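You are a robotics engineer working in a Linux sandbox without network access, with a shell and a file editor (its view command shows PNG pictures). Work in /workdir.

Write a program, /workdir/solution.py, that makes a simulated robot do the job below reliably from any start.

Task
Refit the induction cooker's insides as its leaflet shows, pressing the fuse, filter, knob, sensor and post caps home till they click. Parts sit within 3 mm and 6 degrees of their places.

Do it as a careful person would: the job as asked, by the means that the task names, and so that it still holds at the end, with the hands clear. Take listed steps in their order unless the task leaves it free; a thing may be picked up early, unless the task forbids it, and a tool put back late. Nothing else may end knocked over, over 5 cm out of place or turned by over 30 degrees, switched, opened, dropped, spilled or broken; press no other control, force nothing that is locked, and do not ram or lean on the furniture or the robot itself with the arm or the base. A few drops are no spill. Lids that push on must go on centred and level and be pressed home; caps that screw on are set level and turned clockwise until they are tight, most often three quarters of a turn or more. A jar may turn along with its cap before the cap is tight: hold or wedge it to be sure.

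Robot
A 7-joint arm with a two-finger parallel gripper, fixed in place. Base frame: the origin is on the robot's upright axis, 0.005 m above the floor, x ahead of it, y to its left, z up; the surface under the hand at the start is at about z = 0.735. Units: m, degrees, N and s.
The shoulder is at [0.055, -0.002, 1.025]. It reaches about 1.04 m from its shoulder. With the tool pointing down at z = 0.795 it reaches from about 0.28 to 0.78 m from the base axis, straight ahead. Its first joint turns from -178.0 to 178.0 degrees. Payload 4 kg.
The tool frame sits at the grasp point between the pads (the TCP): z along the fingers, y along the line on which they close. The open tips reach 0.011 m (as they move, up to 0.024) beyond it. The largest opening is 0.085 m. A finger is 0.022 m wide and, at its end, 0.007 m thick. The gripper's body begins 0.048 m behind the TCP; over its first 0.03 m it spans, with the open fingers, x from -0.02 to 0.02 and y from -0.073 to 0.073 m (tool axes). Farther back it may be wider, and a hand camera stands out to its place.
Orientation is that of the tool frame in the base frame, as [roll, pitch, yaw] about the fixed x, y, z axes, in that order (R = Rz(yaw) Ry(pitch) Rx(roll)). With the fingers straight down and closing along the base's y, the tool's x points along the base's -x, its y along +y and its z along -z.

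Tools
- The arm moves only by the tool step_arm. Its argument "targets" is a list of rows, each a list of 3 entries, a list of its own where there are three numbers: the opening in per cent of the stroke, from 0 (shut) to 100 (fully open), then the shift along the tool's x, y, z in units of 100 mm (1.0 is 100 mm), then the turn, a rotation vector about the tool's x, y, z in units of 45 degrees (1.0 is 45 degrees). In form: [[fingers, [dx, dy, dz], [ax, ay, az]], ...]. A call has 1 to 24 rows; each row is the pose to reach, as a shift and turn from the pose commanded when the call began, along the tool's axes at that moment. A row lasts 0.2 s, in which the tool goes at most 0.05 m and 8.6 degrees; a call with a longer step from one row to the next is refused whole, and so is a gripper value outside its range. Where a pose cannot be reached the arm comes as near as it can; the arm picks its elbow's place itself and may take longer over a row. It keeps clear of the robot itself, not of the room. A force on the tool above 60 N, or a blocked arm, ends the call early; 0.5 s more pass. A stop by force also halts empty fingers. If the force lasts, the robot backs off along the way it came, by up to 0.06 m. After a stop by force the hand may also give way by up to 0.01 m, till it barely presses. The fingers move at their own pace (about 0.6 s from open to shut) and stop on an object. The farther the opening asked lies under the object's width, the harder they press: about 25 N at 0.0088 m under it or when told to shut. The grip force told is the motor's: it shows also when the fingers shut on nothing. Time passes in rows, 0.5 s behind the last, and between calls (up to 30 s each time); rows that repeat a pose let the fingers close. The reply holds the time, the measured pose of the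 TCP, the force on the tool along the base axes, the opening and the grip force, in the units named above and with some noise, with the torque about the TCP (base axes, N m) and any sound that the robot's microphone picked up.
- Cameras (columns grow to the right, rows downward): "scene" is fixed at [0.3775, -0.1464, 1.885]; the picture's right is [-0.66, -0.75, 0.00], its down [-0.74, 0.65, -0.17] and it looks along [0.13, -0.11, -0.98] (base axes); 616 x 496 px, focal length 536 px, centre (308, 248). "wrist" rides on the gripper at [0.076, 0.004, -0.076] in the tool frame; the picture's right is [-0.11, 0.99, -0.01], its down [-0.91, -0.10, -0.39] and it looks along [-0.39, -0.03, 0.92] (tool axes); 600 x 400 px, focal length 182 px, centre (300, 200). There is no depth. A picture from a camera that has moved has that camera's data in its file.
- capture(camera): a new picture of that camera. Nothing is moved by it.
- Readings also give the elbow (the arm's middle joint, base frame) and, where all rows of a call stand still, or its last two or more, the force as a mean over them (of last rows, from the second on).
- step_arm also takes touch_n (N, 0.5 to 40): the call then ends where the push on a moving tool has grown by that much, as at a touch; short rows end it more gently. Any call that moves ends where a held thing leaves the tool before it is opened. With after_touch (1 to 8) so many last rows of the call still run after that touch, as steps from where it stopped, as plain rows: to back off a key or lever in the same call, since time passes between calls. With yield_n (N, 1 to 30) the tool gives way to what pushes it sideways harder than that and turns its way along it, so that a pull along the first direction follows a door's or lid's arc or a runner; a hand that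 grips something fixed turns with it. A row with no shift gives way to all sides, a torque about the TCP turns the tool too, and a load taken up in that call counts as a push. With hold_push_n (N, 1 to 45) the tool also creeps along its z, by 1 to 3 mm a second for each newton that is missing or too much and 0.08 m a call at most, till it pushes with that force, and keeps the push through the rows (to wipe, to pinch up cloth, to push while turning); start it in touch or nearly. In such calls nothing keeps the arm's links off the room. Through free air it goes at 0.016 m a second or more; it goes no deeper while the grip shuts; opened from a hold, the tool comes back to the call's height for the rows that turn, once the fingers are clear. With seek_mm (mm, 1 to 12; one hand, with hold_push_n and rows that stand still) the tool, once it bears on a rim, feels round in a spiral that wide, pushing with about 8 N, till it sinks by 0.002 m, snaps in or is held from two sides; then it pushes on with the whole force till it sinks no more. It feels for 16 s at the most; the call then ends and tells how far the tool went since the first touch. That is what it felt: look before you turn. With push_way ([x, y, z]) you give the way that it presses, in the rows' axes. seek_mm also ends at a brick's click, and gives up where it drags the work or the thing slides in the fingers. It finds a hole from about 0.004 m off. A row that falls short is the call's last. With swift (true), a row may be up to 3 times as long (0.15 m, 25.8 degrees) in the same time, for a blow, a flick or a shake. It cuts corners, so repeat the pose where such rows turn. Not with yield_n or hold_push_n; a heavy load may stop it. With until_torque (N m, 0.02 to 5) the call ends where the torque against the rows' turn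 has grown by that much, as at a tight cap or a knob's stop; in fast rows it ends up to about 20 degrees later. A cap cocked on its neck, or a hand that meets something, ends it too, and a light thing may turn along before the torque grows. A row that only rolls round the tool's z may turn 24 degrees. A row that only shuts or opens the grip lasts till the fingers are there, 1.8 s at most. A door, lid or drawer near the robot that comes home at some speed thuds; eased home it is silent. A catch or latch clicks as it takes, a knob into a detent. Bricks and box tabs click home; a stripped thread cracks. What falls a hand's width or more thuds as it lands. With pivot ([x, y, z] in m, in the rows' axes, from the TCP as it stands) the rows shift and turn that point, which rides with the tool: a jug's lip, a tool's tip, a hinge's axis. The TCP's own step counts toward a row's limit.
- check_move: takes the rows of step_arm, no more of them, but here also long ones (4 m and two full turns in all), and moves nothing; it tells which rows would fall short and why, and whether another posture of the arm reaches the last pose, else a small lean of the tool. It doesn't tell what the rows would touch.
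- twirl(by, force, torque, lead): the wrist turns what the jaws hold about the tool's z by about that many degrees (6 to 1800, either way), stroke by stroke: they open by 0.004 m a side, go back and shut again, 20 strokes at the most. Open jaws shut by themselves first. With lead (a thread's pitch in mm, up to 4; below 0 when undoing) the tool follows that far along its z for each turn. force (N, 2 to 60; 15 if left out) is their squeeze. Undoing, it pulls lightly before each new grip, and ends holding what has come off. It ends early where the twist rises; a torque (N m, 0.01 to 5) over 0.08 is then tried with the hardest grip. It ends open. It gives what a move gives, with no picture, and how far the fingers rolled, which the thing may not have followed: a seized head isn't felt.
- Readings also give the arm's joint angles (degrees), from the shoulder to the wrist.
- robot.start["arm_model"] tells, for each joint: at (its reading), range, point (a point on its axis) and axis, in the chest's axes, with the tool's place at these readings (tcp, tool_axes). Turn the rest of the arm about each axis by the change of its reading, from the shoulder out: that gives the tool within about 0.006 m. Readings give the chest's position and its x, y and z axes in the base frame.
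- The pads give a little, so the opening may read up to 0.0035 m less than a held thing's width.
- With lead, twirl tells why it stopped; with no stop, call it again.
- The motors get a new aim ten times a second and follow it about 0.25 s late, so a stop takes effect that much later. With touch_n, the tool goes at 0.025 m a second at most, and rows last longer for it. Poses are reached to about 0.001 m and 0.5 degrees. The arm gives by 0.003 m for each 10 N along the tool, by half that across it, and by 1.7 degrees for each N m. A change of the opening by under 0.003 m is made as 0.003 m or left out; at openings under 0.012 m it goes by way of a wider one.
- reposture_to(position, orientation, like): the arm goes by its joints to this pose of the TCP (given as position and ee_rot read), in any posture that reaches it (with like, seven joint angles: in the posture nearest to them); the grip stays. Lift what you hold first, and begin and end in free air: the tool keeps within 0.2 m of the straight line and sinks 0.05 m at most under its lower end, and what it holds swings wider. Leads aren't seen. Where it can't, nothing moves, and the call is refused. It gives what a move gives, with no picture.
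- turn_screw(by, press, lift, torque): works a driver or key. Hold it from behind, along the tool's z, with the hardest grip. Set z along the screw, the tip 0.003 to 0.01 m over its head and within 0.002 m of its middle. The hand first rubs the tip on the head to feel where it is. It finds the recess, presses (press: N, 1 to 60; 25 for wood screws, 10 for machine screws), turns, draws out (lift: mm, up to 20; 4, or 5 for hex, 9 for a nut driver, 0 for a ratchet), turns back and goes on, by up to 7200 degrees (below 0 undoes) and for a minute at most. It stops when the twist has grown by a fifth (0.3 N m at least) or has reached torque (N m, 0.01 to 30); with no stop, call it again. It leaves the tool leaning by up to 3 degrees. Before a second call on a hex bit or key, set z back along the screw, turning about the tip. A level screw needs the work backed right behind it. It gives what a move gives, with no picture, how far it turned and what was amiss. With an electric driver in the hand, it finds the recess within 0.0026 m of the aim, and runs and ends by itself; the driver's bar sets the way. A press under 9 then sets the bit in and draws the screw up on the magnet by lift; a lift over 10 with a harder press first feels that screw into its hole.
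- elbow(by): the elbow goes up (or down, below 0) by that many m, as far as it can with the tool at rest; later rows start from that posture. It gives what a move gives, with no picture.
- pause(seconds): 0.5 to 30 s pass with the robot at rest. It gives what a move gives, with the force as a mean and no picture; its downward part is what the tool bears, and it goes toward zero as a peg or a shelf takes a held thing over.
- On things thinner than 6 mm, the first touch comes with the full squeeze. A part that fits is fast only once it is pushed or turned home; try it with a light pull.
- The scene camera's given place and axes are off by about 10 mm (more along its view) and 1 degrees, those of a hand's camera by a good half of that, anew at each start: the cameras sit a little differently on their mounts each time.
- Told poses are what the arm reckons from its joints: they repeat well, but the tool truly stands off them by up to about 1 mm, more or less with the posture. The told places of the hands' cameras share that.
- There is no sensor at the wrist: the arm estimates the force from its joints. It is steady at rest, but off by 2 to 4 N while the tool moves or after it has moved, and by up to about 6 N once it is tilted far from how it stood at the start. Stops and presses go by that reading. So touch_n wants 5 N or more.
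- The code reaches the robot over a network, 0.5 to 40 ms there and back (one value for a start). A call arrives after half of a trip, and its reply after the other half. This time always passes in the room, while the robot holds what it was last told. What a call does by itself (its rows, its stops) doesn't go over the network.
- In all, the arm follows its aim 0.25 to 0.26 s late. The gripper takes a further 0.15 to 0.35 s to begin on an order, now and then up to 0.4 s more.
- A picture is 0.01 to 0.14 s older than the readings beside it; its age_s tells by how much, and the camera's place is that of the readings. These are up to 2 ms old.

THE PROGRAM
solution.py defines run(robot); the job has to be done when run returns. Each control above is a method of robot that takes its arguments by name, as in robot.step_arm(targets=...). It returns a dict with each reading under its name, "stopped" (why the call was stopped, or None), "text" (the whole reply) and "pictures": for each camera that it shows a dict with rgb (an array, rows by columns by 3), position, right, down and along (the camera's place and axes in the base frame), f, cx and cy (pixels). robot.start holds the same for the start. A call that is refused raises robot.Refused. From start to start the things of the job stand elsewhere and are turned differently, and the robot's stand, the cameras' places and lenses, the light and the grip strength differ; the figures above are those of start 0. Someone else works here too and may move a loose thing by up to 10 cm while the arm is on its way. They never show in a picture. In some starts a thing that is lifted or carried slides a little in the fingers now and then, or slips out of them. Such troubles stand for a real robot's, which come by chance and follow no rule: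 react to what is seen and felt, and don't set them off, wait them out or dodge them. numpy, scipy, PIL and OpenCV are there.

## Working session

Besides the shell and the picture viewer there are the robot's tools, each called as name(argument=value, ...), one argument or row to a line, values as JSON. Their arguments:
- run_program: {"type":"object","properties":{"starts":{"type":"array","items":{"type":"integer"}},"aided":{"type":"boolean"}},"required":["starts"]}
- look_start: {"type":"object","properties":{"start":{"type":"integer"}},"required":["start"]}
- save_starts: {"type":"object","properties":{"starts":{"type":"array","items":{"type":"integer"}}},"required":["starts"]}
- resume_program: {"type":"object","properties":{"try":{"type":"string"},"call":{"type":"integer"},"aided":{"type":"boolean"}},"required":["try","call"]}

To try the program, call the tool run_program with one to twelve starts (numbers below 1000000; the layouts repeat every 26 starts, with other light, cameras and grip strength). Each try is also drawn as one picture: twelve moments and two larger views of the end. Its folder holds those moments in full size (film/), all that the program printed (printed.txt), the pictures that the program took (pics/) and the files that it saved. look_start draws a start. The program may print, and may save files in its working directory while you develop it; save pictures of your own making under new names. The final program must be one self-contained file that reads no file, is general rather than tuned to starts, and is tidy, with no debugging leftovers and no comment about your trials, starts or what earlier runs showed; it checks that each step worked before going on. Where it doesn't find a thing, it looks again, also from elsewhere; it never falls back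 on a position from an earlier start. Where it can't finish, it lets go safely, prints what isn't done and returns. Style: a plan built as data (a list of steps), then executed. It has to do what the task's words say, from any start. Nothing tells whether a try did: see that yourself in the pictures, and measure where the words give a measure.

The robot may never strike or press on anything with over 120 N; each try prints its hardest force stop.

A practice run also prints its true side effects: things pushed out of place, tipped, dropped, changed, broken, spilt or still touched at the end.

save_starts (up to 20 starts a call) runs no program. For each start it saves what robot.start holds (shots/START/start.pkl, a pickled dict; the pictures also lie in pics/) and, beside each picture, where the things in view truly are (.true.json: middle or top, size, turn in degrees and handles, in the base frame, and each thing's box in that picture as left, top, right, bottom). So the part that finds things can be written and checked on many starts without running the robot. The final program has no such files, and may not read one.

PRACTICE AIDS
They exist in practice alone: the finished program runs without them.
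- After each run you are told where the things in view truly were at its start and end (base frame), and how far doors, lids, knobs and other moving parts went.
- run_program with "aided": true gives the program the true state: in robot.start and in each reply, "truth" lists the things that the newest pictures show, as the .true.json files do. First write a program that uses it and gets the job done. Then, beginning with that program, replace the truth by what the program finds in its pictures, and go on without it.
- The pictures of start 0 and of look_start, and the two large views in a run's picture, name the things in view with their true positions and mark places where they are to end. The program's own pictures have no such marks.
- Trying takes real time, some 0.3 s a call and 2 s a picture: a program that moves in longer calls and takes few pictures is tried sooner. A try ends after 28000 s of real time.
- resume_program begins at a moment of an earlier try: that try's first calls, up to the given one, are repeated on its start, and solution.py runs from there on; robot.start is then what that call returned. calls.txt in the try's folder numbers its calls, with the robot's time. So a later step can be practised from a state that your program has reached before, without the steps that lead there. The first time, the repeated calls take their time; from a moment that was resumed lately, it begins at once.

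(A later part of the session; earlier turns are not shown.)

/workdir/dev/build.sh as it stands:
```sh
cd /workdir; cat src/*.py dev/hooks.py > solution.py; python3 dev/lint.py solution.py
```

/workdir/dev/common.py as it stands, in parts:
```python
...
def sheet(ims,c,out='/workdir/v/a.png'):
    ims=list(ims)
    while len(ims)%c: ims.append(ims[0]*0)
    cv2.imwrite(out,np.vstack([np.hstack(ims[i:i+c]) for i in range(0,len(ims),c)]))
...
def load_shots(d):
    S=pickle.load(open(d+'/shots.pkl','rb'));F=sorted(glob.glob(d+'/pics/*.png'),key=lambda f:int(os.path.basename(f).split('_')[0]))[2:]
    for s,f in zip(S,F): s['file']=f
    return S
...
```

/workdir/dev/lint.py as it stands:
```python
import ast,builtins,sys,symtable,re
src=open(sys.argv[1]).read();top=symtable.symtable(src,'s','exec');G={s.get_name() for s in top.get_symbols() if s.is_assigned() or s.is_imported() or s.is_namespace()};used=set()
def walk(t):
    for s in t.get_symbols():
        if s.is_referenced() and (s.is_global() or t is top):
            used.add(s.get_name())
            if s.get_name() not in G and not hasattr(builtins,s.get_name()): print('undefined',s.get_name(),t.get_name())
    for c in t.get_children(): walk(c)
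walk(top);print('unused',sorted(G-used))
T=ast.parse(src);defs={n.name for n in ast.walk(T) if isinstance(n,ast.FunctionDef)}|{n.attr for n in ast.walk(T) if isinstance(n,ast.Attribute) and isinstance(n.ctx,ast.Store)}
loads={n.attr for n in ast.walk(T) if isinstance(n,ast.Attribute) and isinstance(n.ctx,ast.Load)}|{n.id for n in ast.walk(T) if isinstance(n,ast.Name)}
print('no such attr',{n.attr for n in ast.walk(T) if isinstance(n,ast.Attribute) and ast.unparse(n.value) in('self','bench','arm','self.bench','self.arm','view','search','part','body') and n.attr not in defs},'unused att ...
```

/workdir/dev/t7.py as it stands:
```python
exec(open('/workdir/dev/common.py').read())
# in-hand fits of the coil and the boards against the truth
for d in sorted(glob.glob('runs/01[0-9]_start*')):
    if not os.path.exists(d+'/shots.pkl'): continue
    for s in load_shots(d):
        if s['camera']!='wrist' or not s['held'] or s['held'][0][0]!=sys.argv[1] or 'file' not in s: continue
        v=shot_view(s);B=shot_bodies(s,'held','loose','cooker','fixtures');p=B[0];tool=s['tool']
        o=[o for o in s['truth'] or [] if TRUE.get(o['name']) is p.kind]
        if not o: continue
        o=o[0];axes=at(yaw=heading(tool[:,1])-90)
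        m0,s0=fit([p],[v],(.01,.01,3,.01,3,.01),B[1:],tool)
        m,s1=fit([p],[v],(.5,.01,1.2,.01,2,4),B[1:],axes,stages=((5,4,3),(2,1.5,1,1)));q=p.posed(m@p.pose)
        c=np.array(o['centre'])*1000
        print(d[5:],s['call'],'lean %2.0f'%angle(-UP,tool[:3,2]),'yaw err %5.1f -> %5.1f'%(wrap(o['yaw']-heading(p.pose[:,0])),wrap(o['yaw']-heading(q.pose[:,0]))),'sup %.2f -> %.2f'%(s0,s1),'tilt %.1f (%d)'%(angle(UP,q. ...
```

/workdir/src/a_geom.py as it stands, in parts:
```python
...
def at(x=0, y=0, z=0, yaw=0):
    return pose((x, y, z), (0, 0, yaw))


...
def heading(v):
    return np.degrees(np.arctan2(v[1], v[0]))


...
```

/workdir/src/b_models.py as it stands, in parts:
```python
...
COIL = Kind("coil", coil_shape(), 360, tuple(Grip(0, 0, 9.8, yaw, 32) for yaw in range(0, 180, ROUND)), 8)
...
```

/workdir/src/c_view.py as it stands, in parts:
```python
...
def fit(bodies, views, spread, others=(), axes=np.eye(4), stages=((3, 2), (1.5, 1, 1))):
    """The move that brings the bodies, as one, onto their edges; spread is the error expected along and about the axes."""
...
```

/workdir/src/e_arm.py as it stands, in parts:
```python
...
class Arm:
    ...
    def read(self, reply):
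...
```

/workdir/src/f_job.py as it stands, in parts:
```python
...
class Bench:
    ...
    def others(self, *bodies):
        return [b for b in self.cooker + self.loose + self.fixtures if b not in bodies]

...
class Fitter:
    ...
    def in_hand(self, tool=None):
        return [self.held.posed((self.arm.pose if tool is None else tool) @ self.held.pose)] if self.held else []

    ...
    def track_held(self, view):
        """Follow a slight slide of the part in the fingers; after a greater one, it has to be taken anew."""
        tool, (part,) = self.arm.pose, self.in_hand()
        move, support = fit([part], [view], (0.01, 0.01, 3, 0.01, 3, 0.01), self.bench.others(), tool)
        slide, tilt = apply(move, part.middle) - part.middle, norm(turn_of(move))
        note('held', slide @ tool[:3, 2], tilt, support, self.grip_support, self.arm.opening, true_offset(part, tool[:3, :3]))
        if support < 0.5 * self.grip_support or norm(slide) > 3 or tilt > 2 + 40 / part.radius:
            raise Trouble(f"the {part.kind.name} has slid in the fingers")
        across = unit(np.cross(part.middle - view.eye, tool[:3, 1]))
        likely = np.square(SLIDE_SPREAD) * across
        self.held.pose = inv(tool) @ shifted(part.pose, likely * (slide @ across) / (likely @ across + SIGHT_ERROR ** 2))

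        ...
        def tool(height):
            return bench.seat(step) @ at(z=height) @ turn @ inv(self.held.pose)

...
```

```bash
cd /workdir && export OMP_NUM_THREADS=1 && sed -i 's/(.5,.01,1.2,.01,2,4),B\[1:\],axes,stages=((5,4,3),(2,1.5,1,1)));q=p.posed(m@p.pose)/(.01,.01,.01,.01,.01,5),B[1:],axes,stages=((8,6,4,3),));q=p.posed(m@p.pose);m,s1=fit([q],[v],(.5,.01,.01,.01,.01,2),B[1:],axes,stages=((2,1.5,1),));q=q.posed(m@q.pose)/' dev/t7.py && python3 dev/t7.py coil | sed 's/tilt.*)//' | awk 'NR%2==0'
```

```text
010_start12 385 lean 60 yaw err   1.3 ->  -0.5 sup 0.25 -> 0.23  [1.22 0.5  1.21] [1.55 0.53 1.22]
010_start3 380 lean  6 yaw err   0.1 ->   0.2 sup 0.42 -> 0.44  [ 0.22 -0.36 -0.57] [-0.2  -0.34 -0.59]
010_start3 389 lean  6 yaw err   0.1 ->   0.1 sup 0.43 -> 0.44  [-0.54 -0.77 -0.43] [-0.92 -0.74 -0.44]
010_start4 402 lean 24 yaw err   0.3 ->   0.1 sup 0.37 -> 0.34  [-1.54 -0.24 -0.88] [-2.38 -0.3  -0.91]
010_start6 400 lean 12 yaw err  -0.7 ->  -0.6 sup 0.45 -> 0.45  [0.31 0.42 0.22] [0.34 0.35 0.23]
010_start6 409 lean 12 yaw err  -0.3 ->   0.1 sup 0.40 -> 0.45  [0.49 0.2  0.13] [0.48 0.18 0.12]
013_start11 401 lean  0 yaw err  -0.6 ->  -0.6 sup 0.45 -> 0.44  [0.48 0.37 0.19] [0.52 0.39 0.22]
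013_start12 403 lean 48 yaw err  -0.1 ->  -0.3 sup 0.53 -> 0.55  [0.44 0.03 0.36] [0.56 0.05 0.37]
013_start12 412 lean 48 yaw err   0.6 ->   0.3 sup 0.46 -> 0.49  [ 0.83 -0.72  0.1 ] [ 1.09 -0.7   0.11]
013_start12 441 lean  0 yaw err   0.5 ->   0.4 sup 0.45 -> 0.43  [ 0.04 -0.07  0.81] [-0.31 -0.05  0.76]
013_start23 434 lean 30 yaw err   0.9 ->   0.9 sup 0.53 -> 0.53  [-0.12 -2.28 -0.18] [-0.08 -2.32 -0.17]
013_start23 466 lean  6 yaw err   0.9 ->   0.9 sup 0.41 -> 0.41  [-0.18 -1.49 -0.24] [ 0.03 -1.47 -0.25]
016_start10 423 lean 42 yaw err  -0.1 ->  -0.1 sup 0.45 -> 0.46  [-0.69  0.02 -0.42] [-0.96  0.05 -0.41]
016_start10 457 lean  6 yaw err   0.5 ->   0.4 sup 0.46 -> 0.46  [ 0.44  0.33 -0.49] [ 0.38  0.36 -0.5 ]
016_start10 465 lean  6 yaw err   2.8 ->  -0.2 sup 0.25 -> 0.40  [ 1.21  0.21 -0.18] [ 0.52  0.19 -0.18]
016_start10 479 lean  6 yaw err   3.9 ->   0.6 sup 0.24 -> 0.36  [ 1.6   0.4  -0.32] [ 0.78  0.38 -0.33]
016_start10 515 lean  6 yaw err   0.4 ->   0.3 sup 0.48 -> 0.47  [ 0.87 -0.49 -0.49] [ 0.68 -0.47 -0.51]
016_start10 523 lean  6 yaw err  -0.1 ->  -0.3 sup 0.39 -> 0.41  [ 0.89 -0.41  0.42] [ 0.45 -0.42  0.4 ]
016_start2 449 lean 30 yaw err  -1.6 ->  -0.8 sup 0.22 -> 0.32  [ 0.57 -0.94  0.46] [ 0.49 -0.89  0.47]
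016_start2 482 lean  0 yaw err  -0.5 ->  -0.4 sup 0.36 -> 0.37  [0.29 0.49 0.11] [0.35 0.5  0.12]
016_start24 475 lean 30 yaw err   0.0 ->  -0.1 sup 0.46 -> 0.47  [0.31 0.13 0.46] [0.22 0.17 0.46]
016_start24 483 lean 30 yaw err  -0.5 ->  -0.5 sup 0.46 -> 0.46  [ 0.48 -0.33  0.73] [ 0.61 -0.32  0.75]
016_start5 419 lean 61 yaw err  -0.0 ->   0.1 sup 0.44 -> 0.43  [ 0.67 -0.43  2.68] [ 1.99 -0.45  2.68]
```

```bash
cd /workdir && python3 - <<'E'
p='src/f_job.py';s=open(p).read()
s=s.replace('''        tool, (part,) = self.arm.pose, self.in_hand()
        move, support = fit([part], [view], (0.01, 0.01, 3, 0.01, 3, 0.01), self.bench.others(), tool)
''','''        tool, others, (part,) = self.arm.pose, self.bench.others(), self.in_hand()
        if part.kind is COIL:  # its round hub may roll between the pads
            level = at(yaw=heading(tool[:, 0]))
            for along, windows in ((0.01, (8, 6, 4, 3)), (0.2, (2, 1.5, 1))):
                part.pose = fit([part], [view], (along, *[0.01] * 4, 5), others, level, [windows]).move @ part.pose
        move, support = fit([part], [view], (0.01, 0.01, 3, 0.01, 3, 0.01), others, tool)
''')
s=s.replace("tilt > 2 + 40 / part.radius:","tilt > max(3.5, 2 + 40 / part.radius):")
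open(p,'w').write(s)
E
sh dev/build.sh
```

```text
unused ['NAMES']
no such attr set() unused attr {'__getattr__'}
```

run_program(
  starts=[8,13,0,1,3,4,6,7],
  aided=true,
)

```text
start 8: the program ran to its end; ended at 946 s after 671 calls; force stops 0; side effects: none; picture: runs/017_start8/film.png
truly, at the start (base frame, m): cooker chassis middle [0.435, -0.447, 0.767], turned -141.0 degrees; power board middle [0.78, -0.318, 0.749], turned 69.0 degrees; heat sink middle [0.661, -0.272, 0.748], turned 45.0 degrees; cooling fan middle [0.686, -0.108, 0.744], turned 127.0 degrees; display board middle [0.544, -0.164, 0.744], turned -137.0 degrees; induction coil middle [0.277, -0.652, 0.744], turned -150.0 degrees; blue sleeve middle [0.659, -0.478, 0.749], turned -76.0 degrees; blue sleeve middle [0.261, -0.487, 0.749], turned 91.0 degrees; blue sleeve middle [0.584, -0.261, 0.749], turned -80.0 degrees; ceramic fuse middle [0.626, -0.19, 0.748], turned 92.0 degrees; mains filter middle [0.768, -0.165, 0.747], turned -159.0 degrees; red dial knob middle [0.095, -0.646, 0.742], turned 35.0 degrees; heat sensor middle [0.14, -0.582, 0.744], turned -41.0 degrees; green post cap middle [0.2, -0.538, 0.742], turned -92.0 degrees; green post cap middle [0.22, -0.462, 0.742], turned 75.0 degrees; green post cap middle [0.143, -0.522, 0.742], turned 78.0 degrees
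truly, at the end (base frame, m): cooker chassis middle [0.436, -0.447, 0.767], turned -141.0 degrees; power board middle [0.496, -0.52, 0.764], turned -140.0 degrees; heat sink middle [0.549, -0.499, 0.766], turned 39.0 degrees; cooling fan middle [0.458, -0.379, 0.752], turned 129.0 degrees; display board middle [0.356, -0.349, 0.76], turned -141.0 degrees; induction coil middle [0.434, -0.445, 0.794], turned -141.0 degrees; blue sleeve middle [0.385, -0.535, 0.769], turned -127.0 degrees; blue sleeve middle [0.38, -0.379, 0.769], turned 161.0 degrees; ceramic fuse middle [0.437, -0.547, 0.762], turned 40.0 degrees; mains filter middle [0.366, -0.455, 0.756], turned 39.0 degrees; red dial knob middle [0.318, -0.38, 0.767], turned -12.0 degrees; heat sensor middle [0.443, -0.456, 0.805], turned -16.0 degrees; green post cap middle [0.38, -0.379, 0.798], turned -68.0 degrees; green post cap middle [0.385, -0.535, 0.798], turned 35.0 degrees; green post cap middle [0.532, -0.414, 0.798], turned 160.0 degrees
Once more, as the filter has slid in the fingers.
All parts are fitted.

start 13: the program ran to its end; ended at 2271 s after 459 calls; force stops 0; side effects: none; picture: runs/017_start13/film.png
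truly, at the start (base frame, m): cooker chassis middle [0.475, -0.442, 0.775], turned -133.0 degrees; power board middle [0.657, -0.297, 0.76], turned -121.0 degrees; heat sink middle [0.562, -0.239, 0.758], turned -126.0 degrees; cooling fan middle [0.512, -0.146, 0.755], turned -101.0 degrees; display board middle [0.401, -0.174, 0.756], turned -122.0 degrees; induction coil middle [0.235, -0.797, 0.755], turned -52.0 degrees; blue sleeve middle [0.359, -0.292, 0.76], turned -163.0 degrees; blue sleeve middle [0.18, -0.547, 0.76], turned -18.0 degrees; blue sleeve middle [0.334, -0.588, 0.76], turned -169.0 degrees; ceramic fuse middle [0.121, -0.547, 0.759], turned 148.0 degrees; mains filter middle [0.26, -0.364, 0.758], turned -180.0 degrees; red dial knob middle [0.546, 0.009, 0.754], turned -163.0 degrees; heat sensor middle [0.18, -0.447, 0.755], turned 17.0 degrees; green post cap middle [0.093, -0.62, 0.754], turned 3.0 degrees; green post cap middle [0.628, -0.175, 0.754], turned -32.0 degrees; green post cap middle [0.215, -0.619, 0.754], turned 109.0 degrees
truly, at the end (base frame, m): cooker chassis middle [0.475, -0.442, 0.775], turned -133.0 degrees; power board middle [0.536, -0.499, 0.773], turned -133.0 degrees; heat sink middle [0.58, -0.475, 0.774], turned -134.0 degrees; cooling fan middle [0.512, -0.146, 0.755], turned -101.0 degrees; display board middle [0.401, -0.174, 0.756], turned -122.0 degrees; induction coil middle [0.235, -0.797, 0.755], turned -52.0 degrees; blue sleeve middle [0.359, -0.292, 0.76], turned -163.0 degrees; blue sleeve middle [0.18, -0.547, 0.76], turned -18.0 degrees; blue sleeve middle [0.334, -0.588, 0.76], turned -169.0 degrees; ceramic fuse middle [0.121, -0.547, 0.759], turned 148.0 degrees; mains filter middle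 [0.26, -0.364, 0.758], turned -180.0 degrees; red dial knob middle [0.546, 0.009, 0.754], turned -163.0 degrees; heat sensor middle [0.18, -0.447, 0.755], turned 17.0 degrees; green post cap middle [0.093, -0.62, 0.754], turned 3.0 degrees; green post cap middle [0.628, -0.175, 0.754], turned -32.0 degrees; green post cap middle [0.215, -0.619, 0.754], turned 109.0 degrees
Once more, as the power board has slid in the fingers.
Once more, as the hand cannot get at the fuse.
Once more, as the hand cannot get at the fuse.
Once more, as the fuse is not where it was seen.
Once more, as the hand cannot get at the fuse.
Once more, as the hand cannot get at the fuse.
Once more, as the hand cannot get at the fuse.
Once more, as the hand cannot get at the fuse.
Once more, as the hand cannot get at the fuse.
Once more, as the hand cannot get at the fuse.
Once more, as the hand cannot get at the fuse.
Once more, as the hand cannot get at the fuse.
Stopped, as the hand cannot get at the fuse. Not done: fuse, filter, fan, display board, knob, sleeve, sleeve, sleeve, coil, heat sensor, post cap, post cap, post cap.

start 0: the program ran to its end; ended at 817 s after 589 calls; force stops 0; side effects: none; picture: runs/017_start0/film.png
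truly, at the start (base frame, m): cooker chassis middle [0.476, -0.34, 0.768], turned -131.0 degrees; power board middle [0.776, -0.272, 0.75], turned -131.0 degrees; heat sink middle [0.624, -0.158, 0.749], turned 41.0 degrees; cooling fan middle [0.71, -0.165, 0.745], turned 71.0 degrees; display board middle [0.559, -0.072, 0.746], turned -129.0 degrees; induction coil middle [0.387, -0.653, 0.745], turned 39.0 degrees; blue sleeve middle [0.304, -0.433, 0.75], turned 13.0 degrees; blue sleeve middle [0.264, -0.387, 0.75], turned -106.0 degrees; blue sleeve middle [0.251, -0.553, 0.75], turned 167.0 degrees; ceramic fuse middle [0.786, -0.06, 0.749], turned -100.0 degrees; mains filter middle [0.682, -0.093, 0.748], turned 33.0 degrees; red dial knob middle [0.191, -0.557, 0.743], turned -71.0 degrees; heat sensor middle [0.729, 0.078, 0.745], turned 133.0 degrees; green post cap middle [0.314, -0.793, 0.743], turned -67.0 degrees; green post cap middle [0.242, -0.612, 0.743], turned 168.0 degrees; green post cap middle [0.273, -0.511, 0.743], turned 155.0 degrees
truly, at the end (base frame, m): cooker chassis middle [0.476, -0.34, 0.768], turned -131.0 degrees; power board middle [0.549, -0.401, 0.765], turned -131.0 degrees; heat sink middle [0.597, -0.371, 0.767], turned 49.0 degrees; cooling fan middle [0.487, -0.27, 0.754], turned 49.0 degrees; display board middle [0.382, -0.257, 0.761], turned -131.0 degrees; induction coil middle [0.474, -0.337, 0.794], turned -131.0 degrees; blue sleeve middle [0.41, -0.282, 0.77], turned 32.0 degrees; blue sleeve middle [0.441, -0.434, 0.77], turned -101.0 degrees; ceramic fuse middle [0.495, -0.437, 0.763], turned 49.0 degrees; mains filter middle [0.409, -0.36, 0.757], turned -131.0 degrees; red dial knob middle [0.35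, -0.294, 0.768], turned -124.0 degrees; heat sensor middle [0.484, -0.346, 0.805], turned 91.0 degrees; green post cap middle [0.411, -0.283, 0.799], turned 27.0 degrees; green post cap middle [0.441, -0.434, 0.799], turned 139.0 degrees; green post cap middle [0.565, -0.291, 0.799], turned -135.0 degrees
All parts are fitted.

start 1: the program ran to its end; ended at 1089 s after 747 calls; force stops 0; side effects: none; picture: runs/017_start1/film.png
truly, at the start (base frame, m): cooker chassis middle [0.38, -0.457, 0.772], turned -134.0 degrees; power board middle [0.679, -0.336, 0.755], turned 69.0 degrees; heat sink middle [0.556, -0.315, 0.753], turned -154.0 degrees; cooling fan middle [0.601, -0.133, 0.75], turned 42.0 degrees; display board middle [0.46, -0.208, 0.75], turned -156.0 degrees; induction coil middle [0.16, -0.695, 0.75], turned 58.0 degrees; blue sleeve middle [0.169, -0.473, 0.755], turned 160.0 degrees; blue sleeve middle [-0.011, -0.606, 0.755], turned -60.0 degrees; blue sleeve middle [0.029, -0.545, 0.755], turned 8.0 degrees; ceramic fuse middle [0.066, -0.515, 0.754], turned 102.0 degrees; mains filter middle [0.475, -0.264, 0.753], turned 50.0 degrees; red dial knob middle [0.614, -0.264, 0.748], turned 117.0 degrees; heat sensor middle [0.119, -0.434, 0.75], turned -104.0 degrees; green post cap middle [0.53, -0.247, 0.748], turned -170.0 degrees; green post cap middle [0.307, -0.265, 0.748], turned 34.0 degrees; green post cap middle [0.163, -0.392, 0.748], turned -149.0 degrees
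truly, at the end (base frame, m): cooker chassis middle [0.377, -0.454, 0.772], turned -135.0 degrees; power board middle [0.444, -0.521, 0.77], turned -135.0 degrees; heat sink middle [0.494, -0.495, 0.771], turned 45.0 degrees; cooling fan middle [0.392, -0.386, 0.758], turned 45.0 degrees; display board middle [0.288, -0.366, 0.765], turned -135.0 degrees; induction coil middle [0.375, -0.453, 0.799], turned -135.0 degrees; blue sleeve middle [0.335, -0.547, 0.774], turned -143.0 degrees; blue sleeve middle [0.315, -0.393, 0.774], turned -31.0 degrees; blue sleeve middle [0.47, -0.413, 0.774], turned 67.0 degrees; ceramic fuse middle [0.388, -0.553, 0.768], turned 45.0 degrees; mains filter middle [0.308, -0.47, 0.762], turned -135.0 degrees; red dial knob middle [0.253, -0.4, 0.773], turned 8.0 degrees; heat sensor middle [0.385, -0.463, 0.81], turned -77.0 degrees; green post cap middle [0.47, -0.413, 0.803], turned -53.0 degrees; green post cap middle [0.335, -0.547, 0.803], turned -80.0 degrees; green post cap middle [0.163, -0.392, 0.748], turned -149.0 degrees
Once more, as the post cap does not sit in its place.
Once more, as the part could not be lifted.
Once more, as the part could not be lifted.
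Once more, as the part could not be lifted.
Once more, as the post cap does not lie as it was seen.
Once more, as the part could not be lifted.
Once more, as the post cap does not lie as it was seen.
Once more, as the part could not be lifted.
Once more, as the post cap does not lie as it was seen.
Once more, as the part could not be lifted.
Once more, as the part could not be lifted.
Stopped, as the part could not be lifted. Not done: post cap, post cap.

start 3: the program ran to its end; ended at 818 s after 603 calls; force stops 0; side effects: none; picture: runs/017_start3/film.png
truly, at the start (base frame, m): cooker chassis middle [0.43, -0.431, 0.773], turned -143.0 degrees; power board middle [0.722, -0.274, 0.758], turned -141.0 degrees; heat sink middle [0.584, -0.236, 0.756], turned 68.0 degrees; cooling fan middle [0.687, -0.084, 0.753], turned -33.0 degrees; display board middle [0.396, -0.194, 0.754], turned -144.0 degrees; induction coil middle [0.178, -0.697, 0.753], turned 67.0 degrees; blue sleeve middle [0.256, -0.43, 0.758], turned -12.0 degrees; blue sleeve middle [0.232, -0.504, 0.758], turned 124.0 degrees; blue sleeve middle [0.303, -0.51, 0.758], turned 24.0 degrees; ceramic fuse middle [0.498, -0.231, 0.757], turned 143.0 degrees; mains filter middle [0.559, -0.163, 0.756], turned 24.0 degrees; red dial knob middle [0.146, -0.433, 0.752], turned 118.0 degrees; heat sensor middle [0.247, -0.322, 0.753], turned 105.0 degrees; green post cap middle [0.208, -0.459, 0.752], turned -47.0 degrees; green post cap middle [0.318, -0.589, 0.752], turned 21.0 degrees; green post cap middle [0.382, -0.63, 0.752], turned 0.0 degrees
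truly, at the end (base frame, m): cooker chassis middle [0.43, -0.431, 0.773], turned -143.0 degrees; power board middle [0.481, -0.499, 0.771], turned -143.0 degrees; heat sink middle [0.529, -0.483, 0.772], turned -143.0 degrees; cooling fan middle [0.452, -0.373, 0.761], turned -54.0 degrees; display board middle [0.363, -0.342, 0.767], turned -143.0 degrees; induction coil middle [0.428, -0.429, 0.797], turned -143.0 degrees; blue sleeve middle [0.381, -0.508, 0.775], turned 137.0 degrees; blue sleeve middle [0.383, -0.369, 0.775], turned 76.0 degrees; ceramic fuse middle [0.427, -0.521, 0.769], turned 37.0 degrees; mains filter middle [0.367, -0.436, 0.764], turned -143.0 degrees; red dial knob middle [0.328, -0.368, 0.774], turned 50.0 degrees; heat sensor middle [0.435, -0.439, 0.807], turned 114.0 degrees; green post cap middle [0.517, -0.406, 0.801], turned 53.0 degrees; green post cap middle [0.381, -0.508, 0.801], turned -48.0 degrees; green post cap middle [0.383, -0.369, 0.801], turned -5.0 degrees
All parts are fitted.

start 4: the program ran to its end; ended at 1229 s after 592 calls; force stops 0; side effects: none; picture: runs/017_start4/film.png
truly, at the start (base frame, m): cooker chassis middle [0.512, -0.401, 0.764], turned -123.0 degrees; power board middle [0.791, -0.264, 0.747], turned -142.0 degrees; heat sink middle [0.682, 0.049, 0.746], turned -114.0 degrees; cooling fan middle [0.624, -0.223, 0.742], turned 177.0 degrees; display board middle [0.55, -0.07, 0.742], turned -143.0 degrees; induction coil middle [0.309, -0.669, 0.742], turned -112.0 degrees; blue sleeve middle [0.3, -0.516, 0.747], turned 164.0 degrees; blue sleeve middle [0.294, -0.34, 0.747], turned -42.0 degrees; blue sleeve middle [0.359, -0.56, 0.747], turned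 -9.0 degrees; ceramic fuse middle [0.55, -0.19, 0.746], turned 45.0 degrees; mains filter middle [0.099, -0.563, 0.745], turned -123.0 degrees; red dial knob middle [0.206, -0.449, 0.74], turned -21.0 degrees; heat sensor middle [0.686, -0.08, 0.742], turned 34.0 degrees; green post cap middle [0.384, -0.233, 0.74], turned 140.0 degrees; green post cap middle [0.203, -0.533, 0.74], turned 60.0 degrees; green post cap middle [0.161, -0.557, 0.74], turned 164.0 degrees
truly, at the end (base frame, m): cooker chassis middle [0.513, -0.401, 0.764], turned -123.0 degrees; power board middle [0.591, -0.451, 0.762], turned -122.0 degrees; heat sink middle [0.634, -0.416, 0.763], turned 57.0 degrees; cooling fan middle [0.513, -0.332, 0.75], turned 148.0 degrees; display board middle [0.409, -0.335, 0.757], turned -123.0 degrees; induction coil middle [0.51, -0.399, 0.79], turned -123.0 degrees; blue sleeve middle [0.492, -0.497, 0.766], turned 179.0 degrees; blue sleeve middle [0.441, -0.355, 0.766], turned 10.0 degrees; ceramic fuse middle [0.544, -0.493, 0.759], turned -122.0 degrees; mains filter middle [0.45, -0.43, 0.754], turned -122.0 degrees; red dial knob middle [0.384, -0.375, 0.765], turned -67.0 degrees; heat sensor middle [0.686, -0.08, 0.742], turned 34.0 degrees; green post cap middle [0.384, -0.233, 0.74], turned 140.0 degrees; green post cap middle [0.203, -0.533, 0.74], turned 60.0 degrees; green post cap middle [0.161, -0.557, 0.74], turned 164.0 degrees
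Once more, as the heat sensor is not where it was seen.
Once more, as the heat sensor does not lie as it was seen.
Once more, as the heat sensor is not where it was seen.
Once more, as the heat sensor does not lie as it was seen.
Once more, as the heat sensor does not lie as it was seen.
Once more, as the heat sensor does not lie as it was seen.
Once more, as the fingers did not close on the heat sensor.
Once more, as the heat sensor does not lie as it was seen.
Once more, as the heat sensor is not where it was seen.
Once more, as the heat sensor does not lie as it was seen.
Once more, as the heat sensor does not lie as it was seen.
Stopped, as the heat sensor does not lie as it was seen. Not done: heat sensor, post cap, post cap, post cap.

start 6: the program ran to its end; ended at 1737 s after 1197 calls; force stops 0; side effects: none; picture: runs/017_start6/film.png
truly, at the start (base frame, m): cooker chassis middle [0.419, -0.402, 0.762], turned -143.0 degrees; power board middle [0.797, -0.276, 0.746], turned -155.0 degrees; heat sink middle [0.571, -0.241, 0.744], turned 24.0 degrees; cooling fan middle [0.507, -0.184, 0.741], turned -110.0 degrees; display board middle [0.467, -0.074, 0.741], turned -135.0 degrees; induction coil middle [0.31, -0.652, 0.741], turned -149.0 degrees; blue sleeve middle [0.15, -0.454, 0.746], turned -128.0 degrees; blue sleeve middle [0.149, -0.729, 0.746], turned -68.0 degrees; blue sleeve middle [0.078, -0.508, 0.746], turned -105.0 degrees; ceramic fuse middle [0.708, -0.199, 0.745], turned 149.0 degrees; mains filter middle [0.646, -0.124, 0.744], turned -146.0 degrees; red dial knob middle [0.305, -0.247, 0.739], turned 14.0 degrees; heat sensor middle [0.624, -0.327, 0.741], turned 50.0 degrees; green post cap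 middle [0.139, -0.509, 0.739], turned -118.0 degrees; green post cap middle [0.359, -0.17, 0.739], turned -13.0 degrees; green post cap middle [0.07, -0.475, 0.739], turned 146.0 degrees
truly, at the end (base frame, m): cooker chassis middle [0.419, -0.403, 0.762], turned -143.0 degrees; power board middle [0.475, -0.475, 0.76], turned -143.0 degrees; heat sink middle [0.526, -0.458, 0.762], turned 37.0 degrees; cooling fan middle [0.443, -0.339, 0.749], turned -143.0 degrees; display board middle [0.346, -0.305, 0.756], turned -143.0 degrees; induction coil middle [0.417, -0.4, 0.788], turned -143.0 degrees; blue sleeve middle [0.366, -0.484, 0.765], turned -96.0 degrees; blue sleeve middle [0.368, -0.335, 0.765], turned -26.0 degrees; ceramic fuse middle [0.417, -0.498, 0.758], turned 37.0 degrees; mains filter middle [0.352, -0.408, 0.752], turned 37.0 degrees; red dial knob middle [0.309, -0.333, 0.763], turned 75.0 degrees; heat sensor middle [0.425, -0.411, 0.799], turned 22.0 degrees; green post cap middle [0.367, -0.484, 0.794], turned -125.0 degrees; green post cap middle [0.513, -0.375, 0.792], turned 78.0 degrees; green post cap middle [0.251, -0.51, 0.739], turned 134.0 degrees
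Once more, as the filter does not lie as it was seen.
Once more, as the filter has slid in the fingers.
Once more, as the fan has slid in the fingers.
Once more, as the post cap does not sit in its place.
Once more, as the post cap does not sit in its place.
Once more, as the post cap does not lie as it was seen.
Once more, as the post cap does not lie as it was seen.
Once more, as the post cap is not where it was seen.
Once more, as the post cap does not go into its seat.
Once more, as the post cap does not go into its seat.
Once more, as the arm fell short (stopped in row 5: the force on the tool changed by as much as was asked; the commanded pose now lies on the row's line, as far along as the tool got).
Once more, as the post cap has slid in the fingers.
Once more, as the post cap does not go into its seat.
Once more, as the arm fell short (stopped in row 5: the force on the tool changed by as much as was asked; the commanded pose now lies on the row's line, as far along as the tool got).
Once more, as the post cap has slid in the fingers.
Stopped, as the post cap has slid in the fingers. Not done: post cap, post cap.

start 7: the program ran to its end; ended at 925 s after 656 calls; force stops 0; side effects: none; picture: runs/017_start7/film.png
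truly, at the start (base frame, m): cooker chassis middle [0.351, -0.427, 0.774], turned -144.0 degrees; power board middle [0.672, -0.292, 0.758], turned -128.0 degrees; heat sink middle [0.54, -0.159, 0.757], turned -118.0 degrees; cooling fan middle [0.564, -0.01, 0.753], turned 172.0 degrees; display board middle [0.424, -0.142, 0.754], turned -121.0 degrees; induction coil middle [0.282, -0.807, 0.753], turned -131.0 degrees; blue sleeve middle [0.194, -0.549, 0.758], turned -45.0 degrees; blue sleeve middle [0.541, -0.559, 0.758], turned 13.0 degrees; blue sleeve middle [0.147, -0.51, 0.758], turned -124.0 degrees; ceramic fuse middle [0.457, -0.251, 0.757], turned 66.0 degrees; mains filter middle [0.643, -0.15, 0.756], turned 9.0 degrees; red dial knob middle [0.341, -0.2, 0.752], turned -154.0 degrees; heat sensor middle [0.396, -0.649, 0.753], turned -103.0 degrees; green post cap middle [0.147, -0.587, 0.752], turned -135.0 degrees; green post cap middle [0.093, -0.645, 0.752], turned -75.0 degrees; green post cap middle [0.243, -0.556, 0.752], turned 134.0 degrees
truly, at the end (base frame, m): cooker chassis middle [0.351, -0.428, 0.774], turned -144.0 degrees; power board middle [0.403, -0.498, 0.772], turned -144.0 degrees; heat sink middle [0.452, -0.481, 0.773], turned -144.0 degrees; cooling fan middle [0.375, -0.368, 0.761], turned 126.0 degrees; display board middle [0.282, -0.334, 0.768], turned -144.0 degrees; induction coil middle [0.349, -0.425, 0.799], turned -144.0 degrees; blue sleeve middle [0.3, -0.506, 0.776], turned -38.0 degrees; blue sleeve middle [0.303, -0.363, 0.776], turned 49.0 degrees; ceramic fuse middle [0.348, -0.519, 0.77], turned 36.0 degrees; mains filter middle [0.286, -0.432, 0.764], turned -144.0 degrees; red dial knob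 middle [0.246, -0.36, 0.775], turned -58.0 degrees; heat sensor middle [0.356, -0.436, 0.809], turned -68.0 degrees; green post cap middle [0.3, -0.506, 0.803], turned 177.0 degrees; green post cap middle [0.303, -0.363, 0.803], turned -42.0 degrees; green post cap middle [0.441, -0.402, 0.803], turned -151.0 degrees
Once more, as the power board has slid in the fingers.
Once more, as the post cap does not lie as it was seen.
All parts are fitted.
```

```bash
cd /workdir && echo "--- 1"; awk '/===== post cap/{c++} c>=1' runs/017_start1/log.txt | cut -c1-150 | grep -v "track\|inspect\|width" | head -48; echo "--- 6"; awk '/===== post cap/{c++} c>=2' runs/017_start6/log.txt | cut -c1-150 | grep -v "track\|width"| head -50
```

```text
--- 1
[467 50] ===== post cap
[471 51] hold 27.468 (np.float64(17.948165873928275), 6) [-27.84 532.25 765.41 -56.94   1.79   1.2 ]
[488 51] held -0.174 0.953 0.564 0.601 18.000 (array([-0.06, -0.51, -0.9 ]), 2)
[488 51] cooker [-0.45 -0.14 -0.19] -0.092 0.532
[491 51] held -0.254 0.748 0.561 0.601 18.000 (array([-0.07, -0.27, -1.05]), 2)
[491 52] cooker [-0.28  0.2   0.44] 0.013 0.547
[494 52]    >> step_arm {'touch_n': 8} stopped in row 15:  {}
[495 52] lowered [ 0.48 -0.21  0.98] 0.600
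[499 52] cooker [-0.01  0.25 -0.07] 0.054 0.549
[499 52] seated [ 0.04 -0.1   0.85] 1.605 0.452 0.376
[499 53] pressing 8.903
[505 53]    >> step_arm {'touch_n': 8} stopped in row 11:  {}
[506 53] lowered [-0.88 -0.41  1.58] -0.100
[507 53] pressed 16 [-0.08 -0.71  1.18] [-4.   1.9 15.8]
[508 53]    >> step_arm {'hold_push_n': 26} None {'heard': 'snap'}
[508 53] pressed 26 [-0.28 -0.61 -0.02] [-7.4  4.7 27.3]
[512 53] cooker [0.18 0.02 0.01] -0.029 0.542
[512 53] seated [ 0.19 -0.03 -0.11] 1.109 0.314 0.315
[512 53] ===== post cap
[517 54] hold 29.689 (np.float64(17.948165873928275), 6) [-47.01 364.2  765.51   0.79   0.32   2.69]
[534 54] held -0.866 0.028 0.611 0.562 18.000 (array([-0.8 ,  0.26, -0.78]), 1)
[534 54] cooker [0.81 0.07 0.16] -0.061 0.555
[537 54] held -0.002 0.152 0.613 0.562 18.000 (array([-0.36,  0.24, -0.57]), 1)
[537 54] cooker [ 0.06  0.25 -0.29] 0.042 0.535
[540 54]    >> step_arm {'touch_n': 8} stopped in row 15:  {}
[541 54] lowered [ 0.11 -0.6   1.97] 0.500
[545 55] cooker [-0.04 -0.23  0.19] 0.015 0.554
[545 55] seated [-0.02  0.12  1.39] 1.495 0.580 0.466
[545 55] pressing 8.853
[551 55]    >> step_arm {'touch_n': 8} stopped in row 12:  {}
[552 55] lowered [0.28 0.22 1.77] 0.300
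[553 55] pressed 16 [ 0.48 -0.38  1.37] [-3.6  5.5 16.5]
[554 55] pressed 26 [ 0.38 -0.38  1.17] [-3.8  7.1 27. ]
[555 55]    >> step_arm {'hold_push_n': 33} None {'heard': 'snap'}
[555 55] pressed 33 [ 0.38 -0.28  0.17] [-4.4  7.9 32.1]
[559 56] cooker [0.14 0.03 0.04] 0.054 0.531
[559 56] seated [ 0.02 -0.03  0.01] 2.269 0.263 0.263
[559 56] TROUBLE the post cap does not sit in its place
[564 59] hold 29.264 (np.float64(17.948165873928275), 0) [-63.1  620.46 825.41 -11.44   0.45   4.91]
[579 59] TROUBLE the part could not be lifted
[583 67] hold 146.496 (np.float64(17.948165873928275), 12) [-63.28 616.53 821.85 152.06   5.89  -2.39]
[599 68] TROUBLE the part could not be lifted
[604 76] hold 62.756 (np.float64(17.948165873928275), 30) [-62.58 610.58 823.94 -42.41 -26.64 -27.71]
[619 77] TROUBLE the part could not be lifted
[623 85] hold 80.125 (np.float64(17.948165873928275), 36) [-63.26 610.44 830.52  20.99   4.39 -28.92]
[629 85] TROUBLE the post cap does not lie as it was seen
[634 95] hold 94.576 (np.float64(17.948165873928275), 48) [-63.64 608.32 829.92  41.18  17.71 -31.86]
[649 95] TROUBLE the part could not be lifted
--- 6
[661 124] ===== post cap
[666 124] inspect [0.89 0.7 ] [0.17 1.41 0.  ] [-0.  0.  1.]
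[666 125] hold 19.452 (np.float64(17.213510625045025), 0) [-81.22 515.28 758.06  -5.78  -0.     0.  ]
[683 125] held -0.727 0.732 0.429 0.507 17.300 (array([-0.19, -0.23, -0.8 ]), 0)
[683 126] cooker [ 0.04  0.66 -0.33] -0.004 0.557
[686 126] held 0.164 0.833 0.430 0.507 17.300 (array([ 0.29,  0.15, -0.29]), 0)
[686 126] cooker [-0.01 -0.04  0.13] 0.007 0.539
[689 126]    >> step_arm {'touch_n': 8} stopped in row 15:  {}
[690 126] lowered [-0.17 -0.25  1.61] 0.300
[694 126] cooker [-0.12  0.07 -0.06] 0.002 0.551
[694 126] seated [-0.08  0.05  1.36] 1.307 0.266 0.253
[694 126] TROUBLE the post cap does not sit in its place
[699 127] inspect [0.82 0.49] [2.16 0.   7.57] [0.15 0.18 0.97]
[699 130] hold 32.630 (np.float64(17.213510625045025), 0) [-57.88 575.05 818.9  -79.95  12.9    3.46]
[702 130] TROUBLE the post cap does not lie as it was seen
[706 130] inspect [0.83 0.44] [ 2.47  1.28 -3.32] [ 0.18 -0.13 -0.98]
[708 142] hold inf None None
[708 145] hold inf None None
[708 148] hold inf None None
[708 151] hold inf None None
[708 159] hold inf None None
[708 162] hold inf None None
[708 165] hold inf None None
[708 168] hold inf None None
[708 171] hold inf None None
[708 174] hold inf None None
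[708 178] hold 190.660 (np.float64(17.213510625045025), 170) [-57.59 574.51 819.43 -81.7    2.32   1.6 ]
[714 178] TROUBLE the post cap does not lie as it was seen
[719 178] inspect [0.81 0.28] [ 2.18  1.21 -5.95] [-1.    0.02 -0.  ]
[719 179] inspect [0.81 0.28] [ 2.18  1.21 -5.95] [-1.    0.02 -0.  ]
[719 179] TROUBLE the post cap is not where it was seen
[723 179] inspect [0.9 0.7] [0.99 1.65 0.  ] [-0. -0.  1.]
[723 180] hold 19.433 (np.float64(17.213510625045025), 0) [-88.77 475.27 758.06  -4.23  -0.    -0.  ]
[741 180] held -1.450 2.052 0.353 0.439 17.600 (array([-0.23, -0.15, -0.61]), 0)
[741 180] cooker [-0.14  0.02 -0.06] 0.008 0.551
[744 180] held -0.409 2.312 0.392 0.439 17.600 (array([-0.53,  0.2 ,  0.31]), 0)
[744 181] cooker [ 0.42 -0.1   0.05] 0.008 0.538
[747 181]    >> step_arm {'touch_n': 8} stopped in row 6:  {}
[748 181] lowered [ 0.22  1.22 18.33] -10.500
[751 181] held 0.956 0.684 0.478 0.439 17.600 (array([0.65, 0.19, 0.6 ]), 0)
[751 181] cooker [-0.19 -0.2   0.11] 0.002 0.544
[754 181]    >> step_arm {'touch_n': 8} stopped in row 7:  {}
[755 181] lowered [-1.44  0.22 17.58] -10.200
[758 181] held -0.751 3.020 0.385 0.439 17.600 (array([ 0.05,  0.26, -0.08]), 0)
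[758 181] cooker [ 0.19 -0.03  0.08] -0.005 0.545
[761 181]    >> step_arm {'touch_n': 8} stopped in row 6:  {}
[762 181] lowered [ 0.28  0.46 18.07] -10.200
[765 181] held -0.081 3.146 0.397 0.439 17.600 (array([-0.  ,  0.46,  0.55]), 0)
[765 182] cooker [ 0.07  0.19 -0.29] 0.009 0.543
[768 182]    >> step_arm {'touch_n': 8} stopped in row 5:  {}
```

```bash
cd /workdir && echo "--- 4"; grep "survey heat sensor" runs/017_start4/log.txt | head -4; awk '/===== heat sensor/{c++} c>=1' runs/017_start4/log.txt | cut -c1-150 | head -24; echo "--- 13"; grep -v survey runs/017_start13/log.txt | cut -c1-150 | head -50
```

```text
--- 4
[426 51] survey heat sensor [0.5  0.58] [ 389.   -250.82  743.5 ] [-1. -0.  0.]
[443 194] survey heat sensor [0.57 0.53] [ 642.11 -424.84  762.39] [0.03 0.11 0.99]
[469 322] survey heat sensor [0.51 0.54] [ 652.4  -405.79  762.61] [ 0.17 -0.05  0.98]
[542 426] survey heat sensor [0.48 0.58] [ 642.51 -424.82  762.25] [0.03 0.2  0.98]
[419 49] ===== heat sensor
[426 51] survey heat sensor [0.5  0.58] [ 389.   -250.82  743.5 ] [-1. -0.  0.]
[430 52] inspect [0.36 0.15] [ 3.39  3.92 -0.  ] [-1. -0. -0.]
[430 52] inspect [0.57 0.31] [  56.33 -120.98   47.36] [ 0.02 -0.03 -1.  ]
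[432 61] hold inf None None
[432 64] hold inf None None
[432 68] hold inf None None
[432 72] hold inf None None
[432 79] hold inf None None
[432 82] hold inf None None
[432 86] hold inf None None
[432 89] hold inf None None
[432 93] hold inf None None
[432 97] hold inf None None
[432 101] hold inf None None
[435 101] inspect [0.45 0.36] [28.08  9.63 -7.33] [ 0.11 -0.1   0.99]
[435 107] hold inf None None
[437 120] hold inf None None
[437 126] hold inf None None
[437 133] hold inf None None
[437 139] hold inf None None
[437 150] hold inf None None
[437 156] hold inf None None
[437 163] hold inf None None
--- 13
[3 4] rough [0.81 0.55] [ 458.8  -400.56  767.88] 0.930
[3 7] leaflet [0.51 0.43] [ 629.27 -548.94  870.54] 1.000
[22 11] calibration [ 1.09  5.94 17.6  -0.62 -0.97  0.6 ] [ 474.64 -440.78  746.65] [   0.09    0.1  -133.35] 0.950 0.494
[25 12] scene lens [  0.46 -13.94   2.33   0.93  -0.65  -0.38]
[25 15] leaflet [0.61 0.49] [ 651.79 -594.95  882.34] 1.040
[25 25] ===== power board
[30 25] inspect [0.87 0.52] [-0.45  0.67  0.05] [-0. -0.  1.]
[30 25] hold 22.496 (np.float64(28.485527004995333), 12) [-27.27 650.26 783.56  -3.74   0.     0.  ]
[34 25] track [ 656.89 -296.26  759.71] 0.462
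[37 25] track [ 656.97 -296.26  759.79] 0.418
[40 26] track [ 657.3  -296.16  759.86] 0.386
[41 26] width 28.400 28.486
[48 26] held 0.878 4.407 0.380 0.421 28.400 (array([-0.48,  0.23,  1.85]), 4)
[48 26] TROUBLE the power board has slid in the fingers
[52 29] aside [-25.52 654.69 783.85  -4.48  -0.01  -0.11] [-0.  0.  1.]
[58 29]    >> step_arm {'touch_n': 8} stopped in row 19:  {}
[59 29] lowered [0.09 0.08 4.15] 1.900
[65 29] inspect [0.85 0.52] [-0.38  0.46  0.05] [-0. -0.  1.]
[65 30] hold 22.523 (np.float64(28.485527004995333), 12) [-25.49 654.48 783.56  -4.84   0.     0.  ]
[68 30] track [ 669.52 -279.53  759.72] 0.450
[71 30] track [ 669.62 -279.62  759.82] 0.438
[74 30] track [ 669.71 -279.75  759.9 ] 0.402
[75 30] width 28.400 28.486
[82 30] held -0.218 0.015 0.375 0.431 28.400 (array([0.55, 0.37, 0.02]), 0)
[82 30] cooker [0.47 0.07 0.18] -0.013 0.467
[85 30] held 0.140 0.075 0.318 0.431 28.400 (array([0.42, 0.2 , 0.05]), 0)
[85 30] cooker [ 0.14 -0.12 -0.2 ] 0.004 0.623
[88 30]    >> step_arm {'touch_n': 8} stopped in row 14:  {}
[89 30] lowered [ 0.29 -0.45  0.4 ] 1.700
[93 30] cooker [-0.17 -0.14  0.03] -0.004 0.632
[93 30] seated [ 0.58 -0.26  0.25] 0.996 0.455 0.409
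[93 30] ===== heat sink
[98 31] inspect [0.44 0.68] [-0.66  0.45  0.01] [-0. -0.  1.]
[98 31] hold 36.232 (np.float64(34.1826324059944), 0) [-25.43 555.29 782.06  79.38  -0.    -0.  ]
[101 31] track [ 561.86 -238.49  758.48] 0.684
[104 31] track [ 561.94 -238.54  758.49] 0.697
[107 31] track [ 561.93 -238.61  758.55] 0.691
[108 31] width 34.300 34.183
[115 32] held -0.182 0.626 0.677 0.670 34.300 (array([-0.92,  0.12,  0.25]), 0)
[115 32] cooker [0.19 0.48 0.44] -0.006 0.500
[118 32] held -0.270 0.400 0.729 0.670 34.300 (array([-0.12,  0.21,  0.16]), 0)
[118 32] cooker [-0.32 -0.16  0.01] -0.010 0.475
[121 32]    >> step_arm {'touch_n': 8} stopped in row 16:  {}
[122 32] lowered [ 0.35 -0.6   0.35] 2.300
[126 32] cooker [ 0.56  0.13 -0.01] 0.006 0.483
[126 32] seated [ 0.03 -0.46  0.45] 1.012 0.760 0.749
[126 32] ===== fuse
[135 38] inspect [0.16 0.27] [-43.    -1.04  -8.93] [ 0.06 -0.02  1.  ]
[135 39] inspect [0.62 0.44] [-1.99 50.35  1.6 ] [0. 0. 1.]
[135 42] hold inf None None
```

```bash
cd /workdir && export OMP_NUM_THREADS=1; grep survey runs/017_start13/log.txt | head -18 | cut -c1-120; python3 - <<'E'
exec(open('/workdir/dev/common.py').read())
ims=[]
for d in ('017_start13','017_start4'):
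    S=load_shots('runs/'+d);s=[x for x in S if x['camera']=='scene'][1];ims.append(cv2.resize(cv2.imread(s['file']),None,fx=1.5,fy=1.5,interpolation=cv2.INTER_CUBIC))
sheet(ims,2)
E
```

```text
[25 15] survey coil [0.85 0.45] [ 233.93 -794.18  755.  ] [ 0. -0.  1.]
[25 16] survey power board [0.86 0.61] [ 657.35 -296.65  759.61] [0. 0. 1.]
[25 20] survey display board [0.82 0.77] [ 400.95 -174.33  755.67] [0. 0. 1.]
[25 20] survey fan [0.8 0.8] [ 512.24 -145.98  755.11] [-0. -0.  1.]
[25 21] survey filter [0.85 0.76] [ 259.7  -362.08  757.95] [ 0. -0.  1.]
[25 24] survey heat sink [0.5  0.72] [ 562.15 -238.88  758.47] [0. 0. 1.]
[25 24] survey knob [0.9 0.8] [547.36   8.93 753.67] [-0.  0.  1.]
[25 24] survey sleeve [0.76 0.81] [ 359.15 -291.4   759.85] [ 0. -0.  1.]
[25 24] survey sleeve [0.81 0.73] [ 333.18 -585.52  759.85] [ 0. -0.  1.]
[25 24] survey sleeve [0.79 0.73] [ 179.9  -544.32  759.85] [ 0. -0.  1.]
[25 24] survey post cap [0.87 0.81] [ 628.38 -174.63  753.67] [-0. -0.  1.]
[25 24] survey post cap [0.85 0.8 ] [  92.5  -617.88  753.67] [ 0. -0.  1.]
[25 24] survey post cap [0.85 0.77] [ 214.71 -616.29  753.67] [-0. -0.  1.]
[25 25] survey heat sensor [0.54 0.71] [ 180.45 -445.9   755.19] [-0.  0.  1.]
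[131 38] survey fuse [0.55 0.56] [ 510.23 -531.72  764.7 ] [-0.02  0.01  1.  ]
[197 308] survey fuse [0.54 0.56] [ 509.71 -531.86  764.62] [-0.08  0.    1.  ]
```

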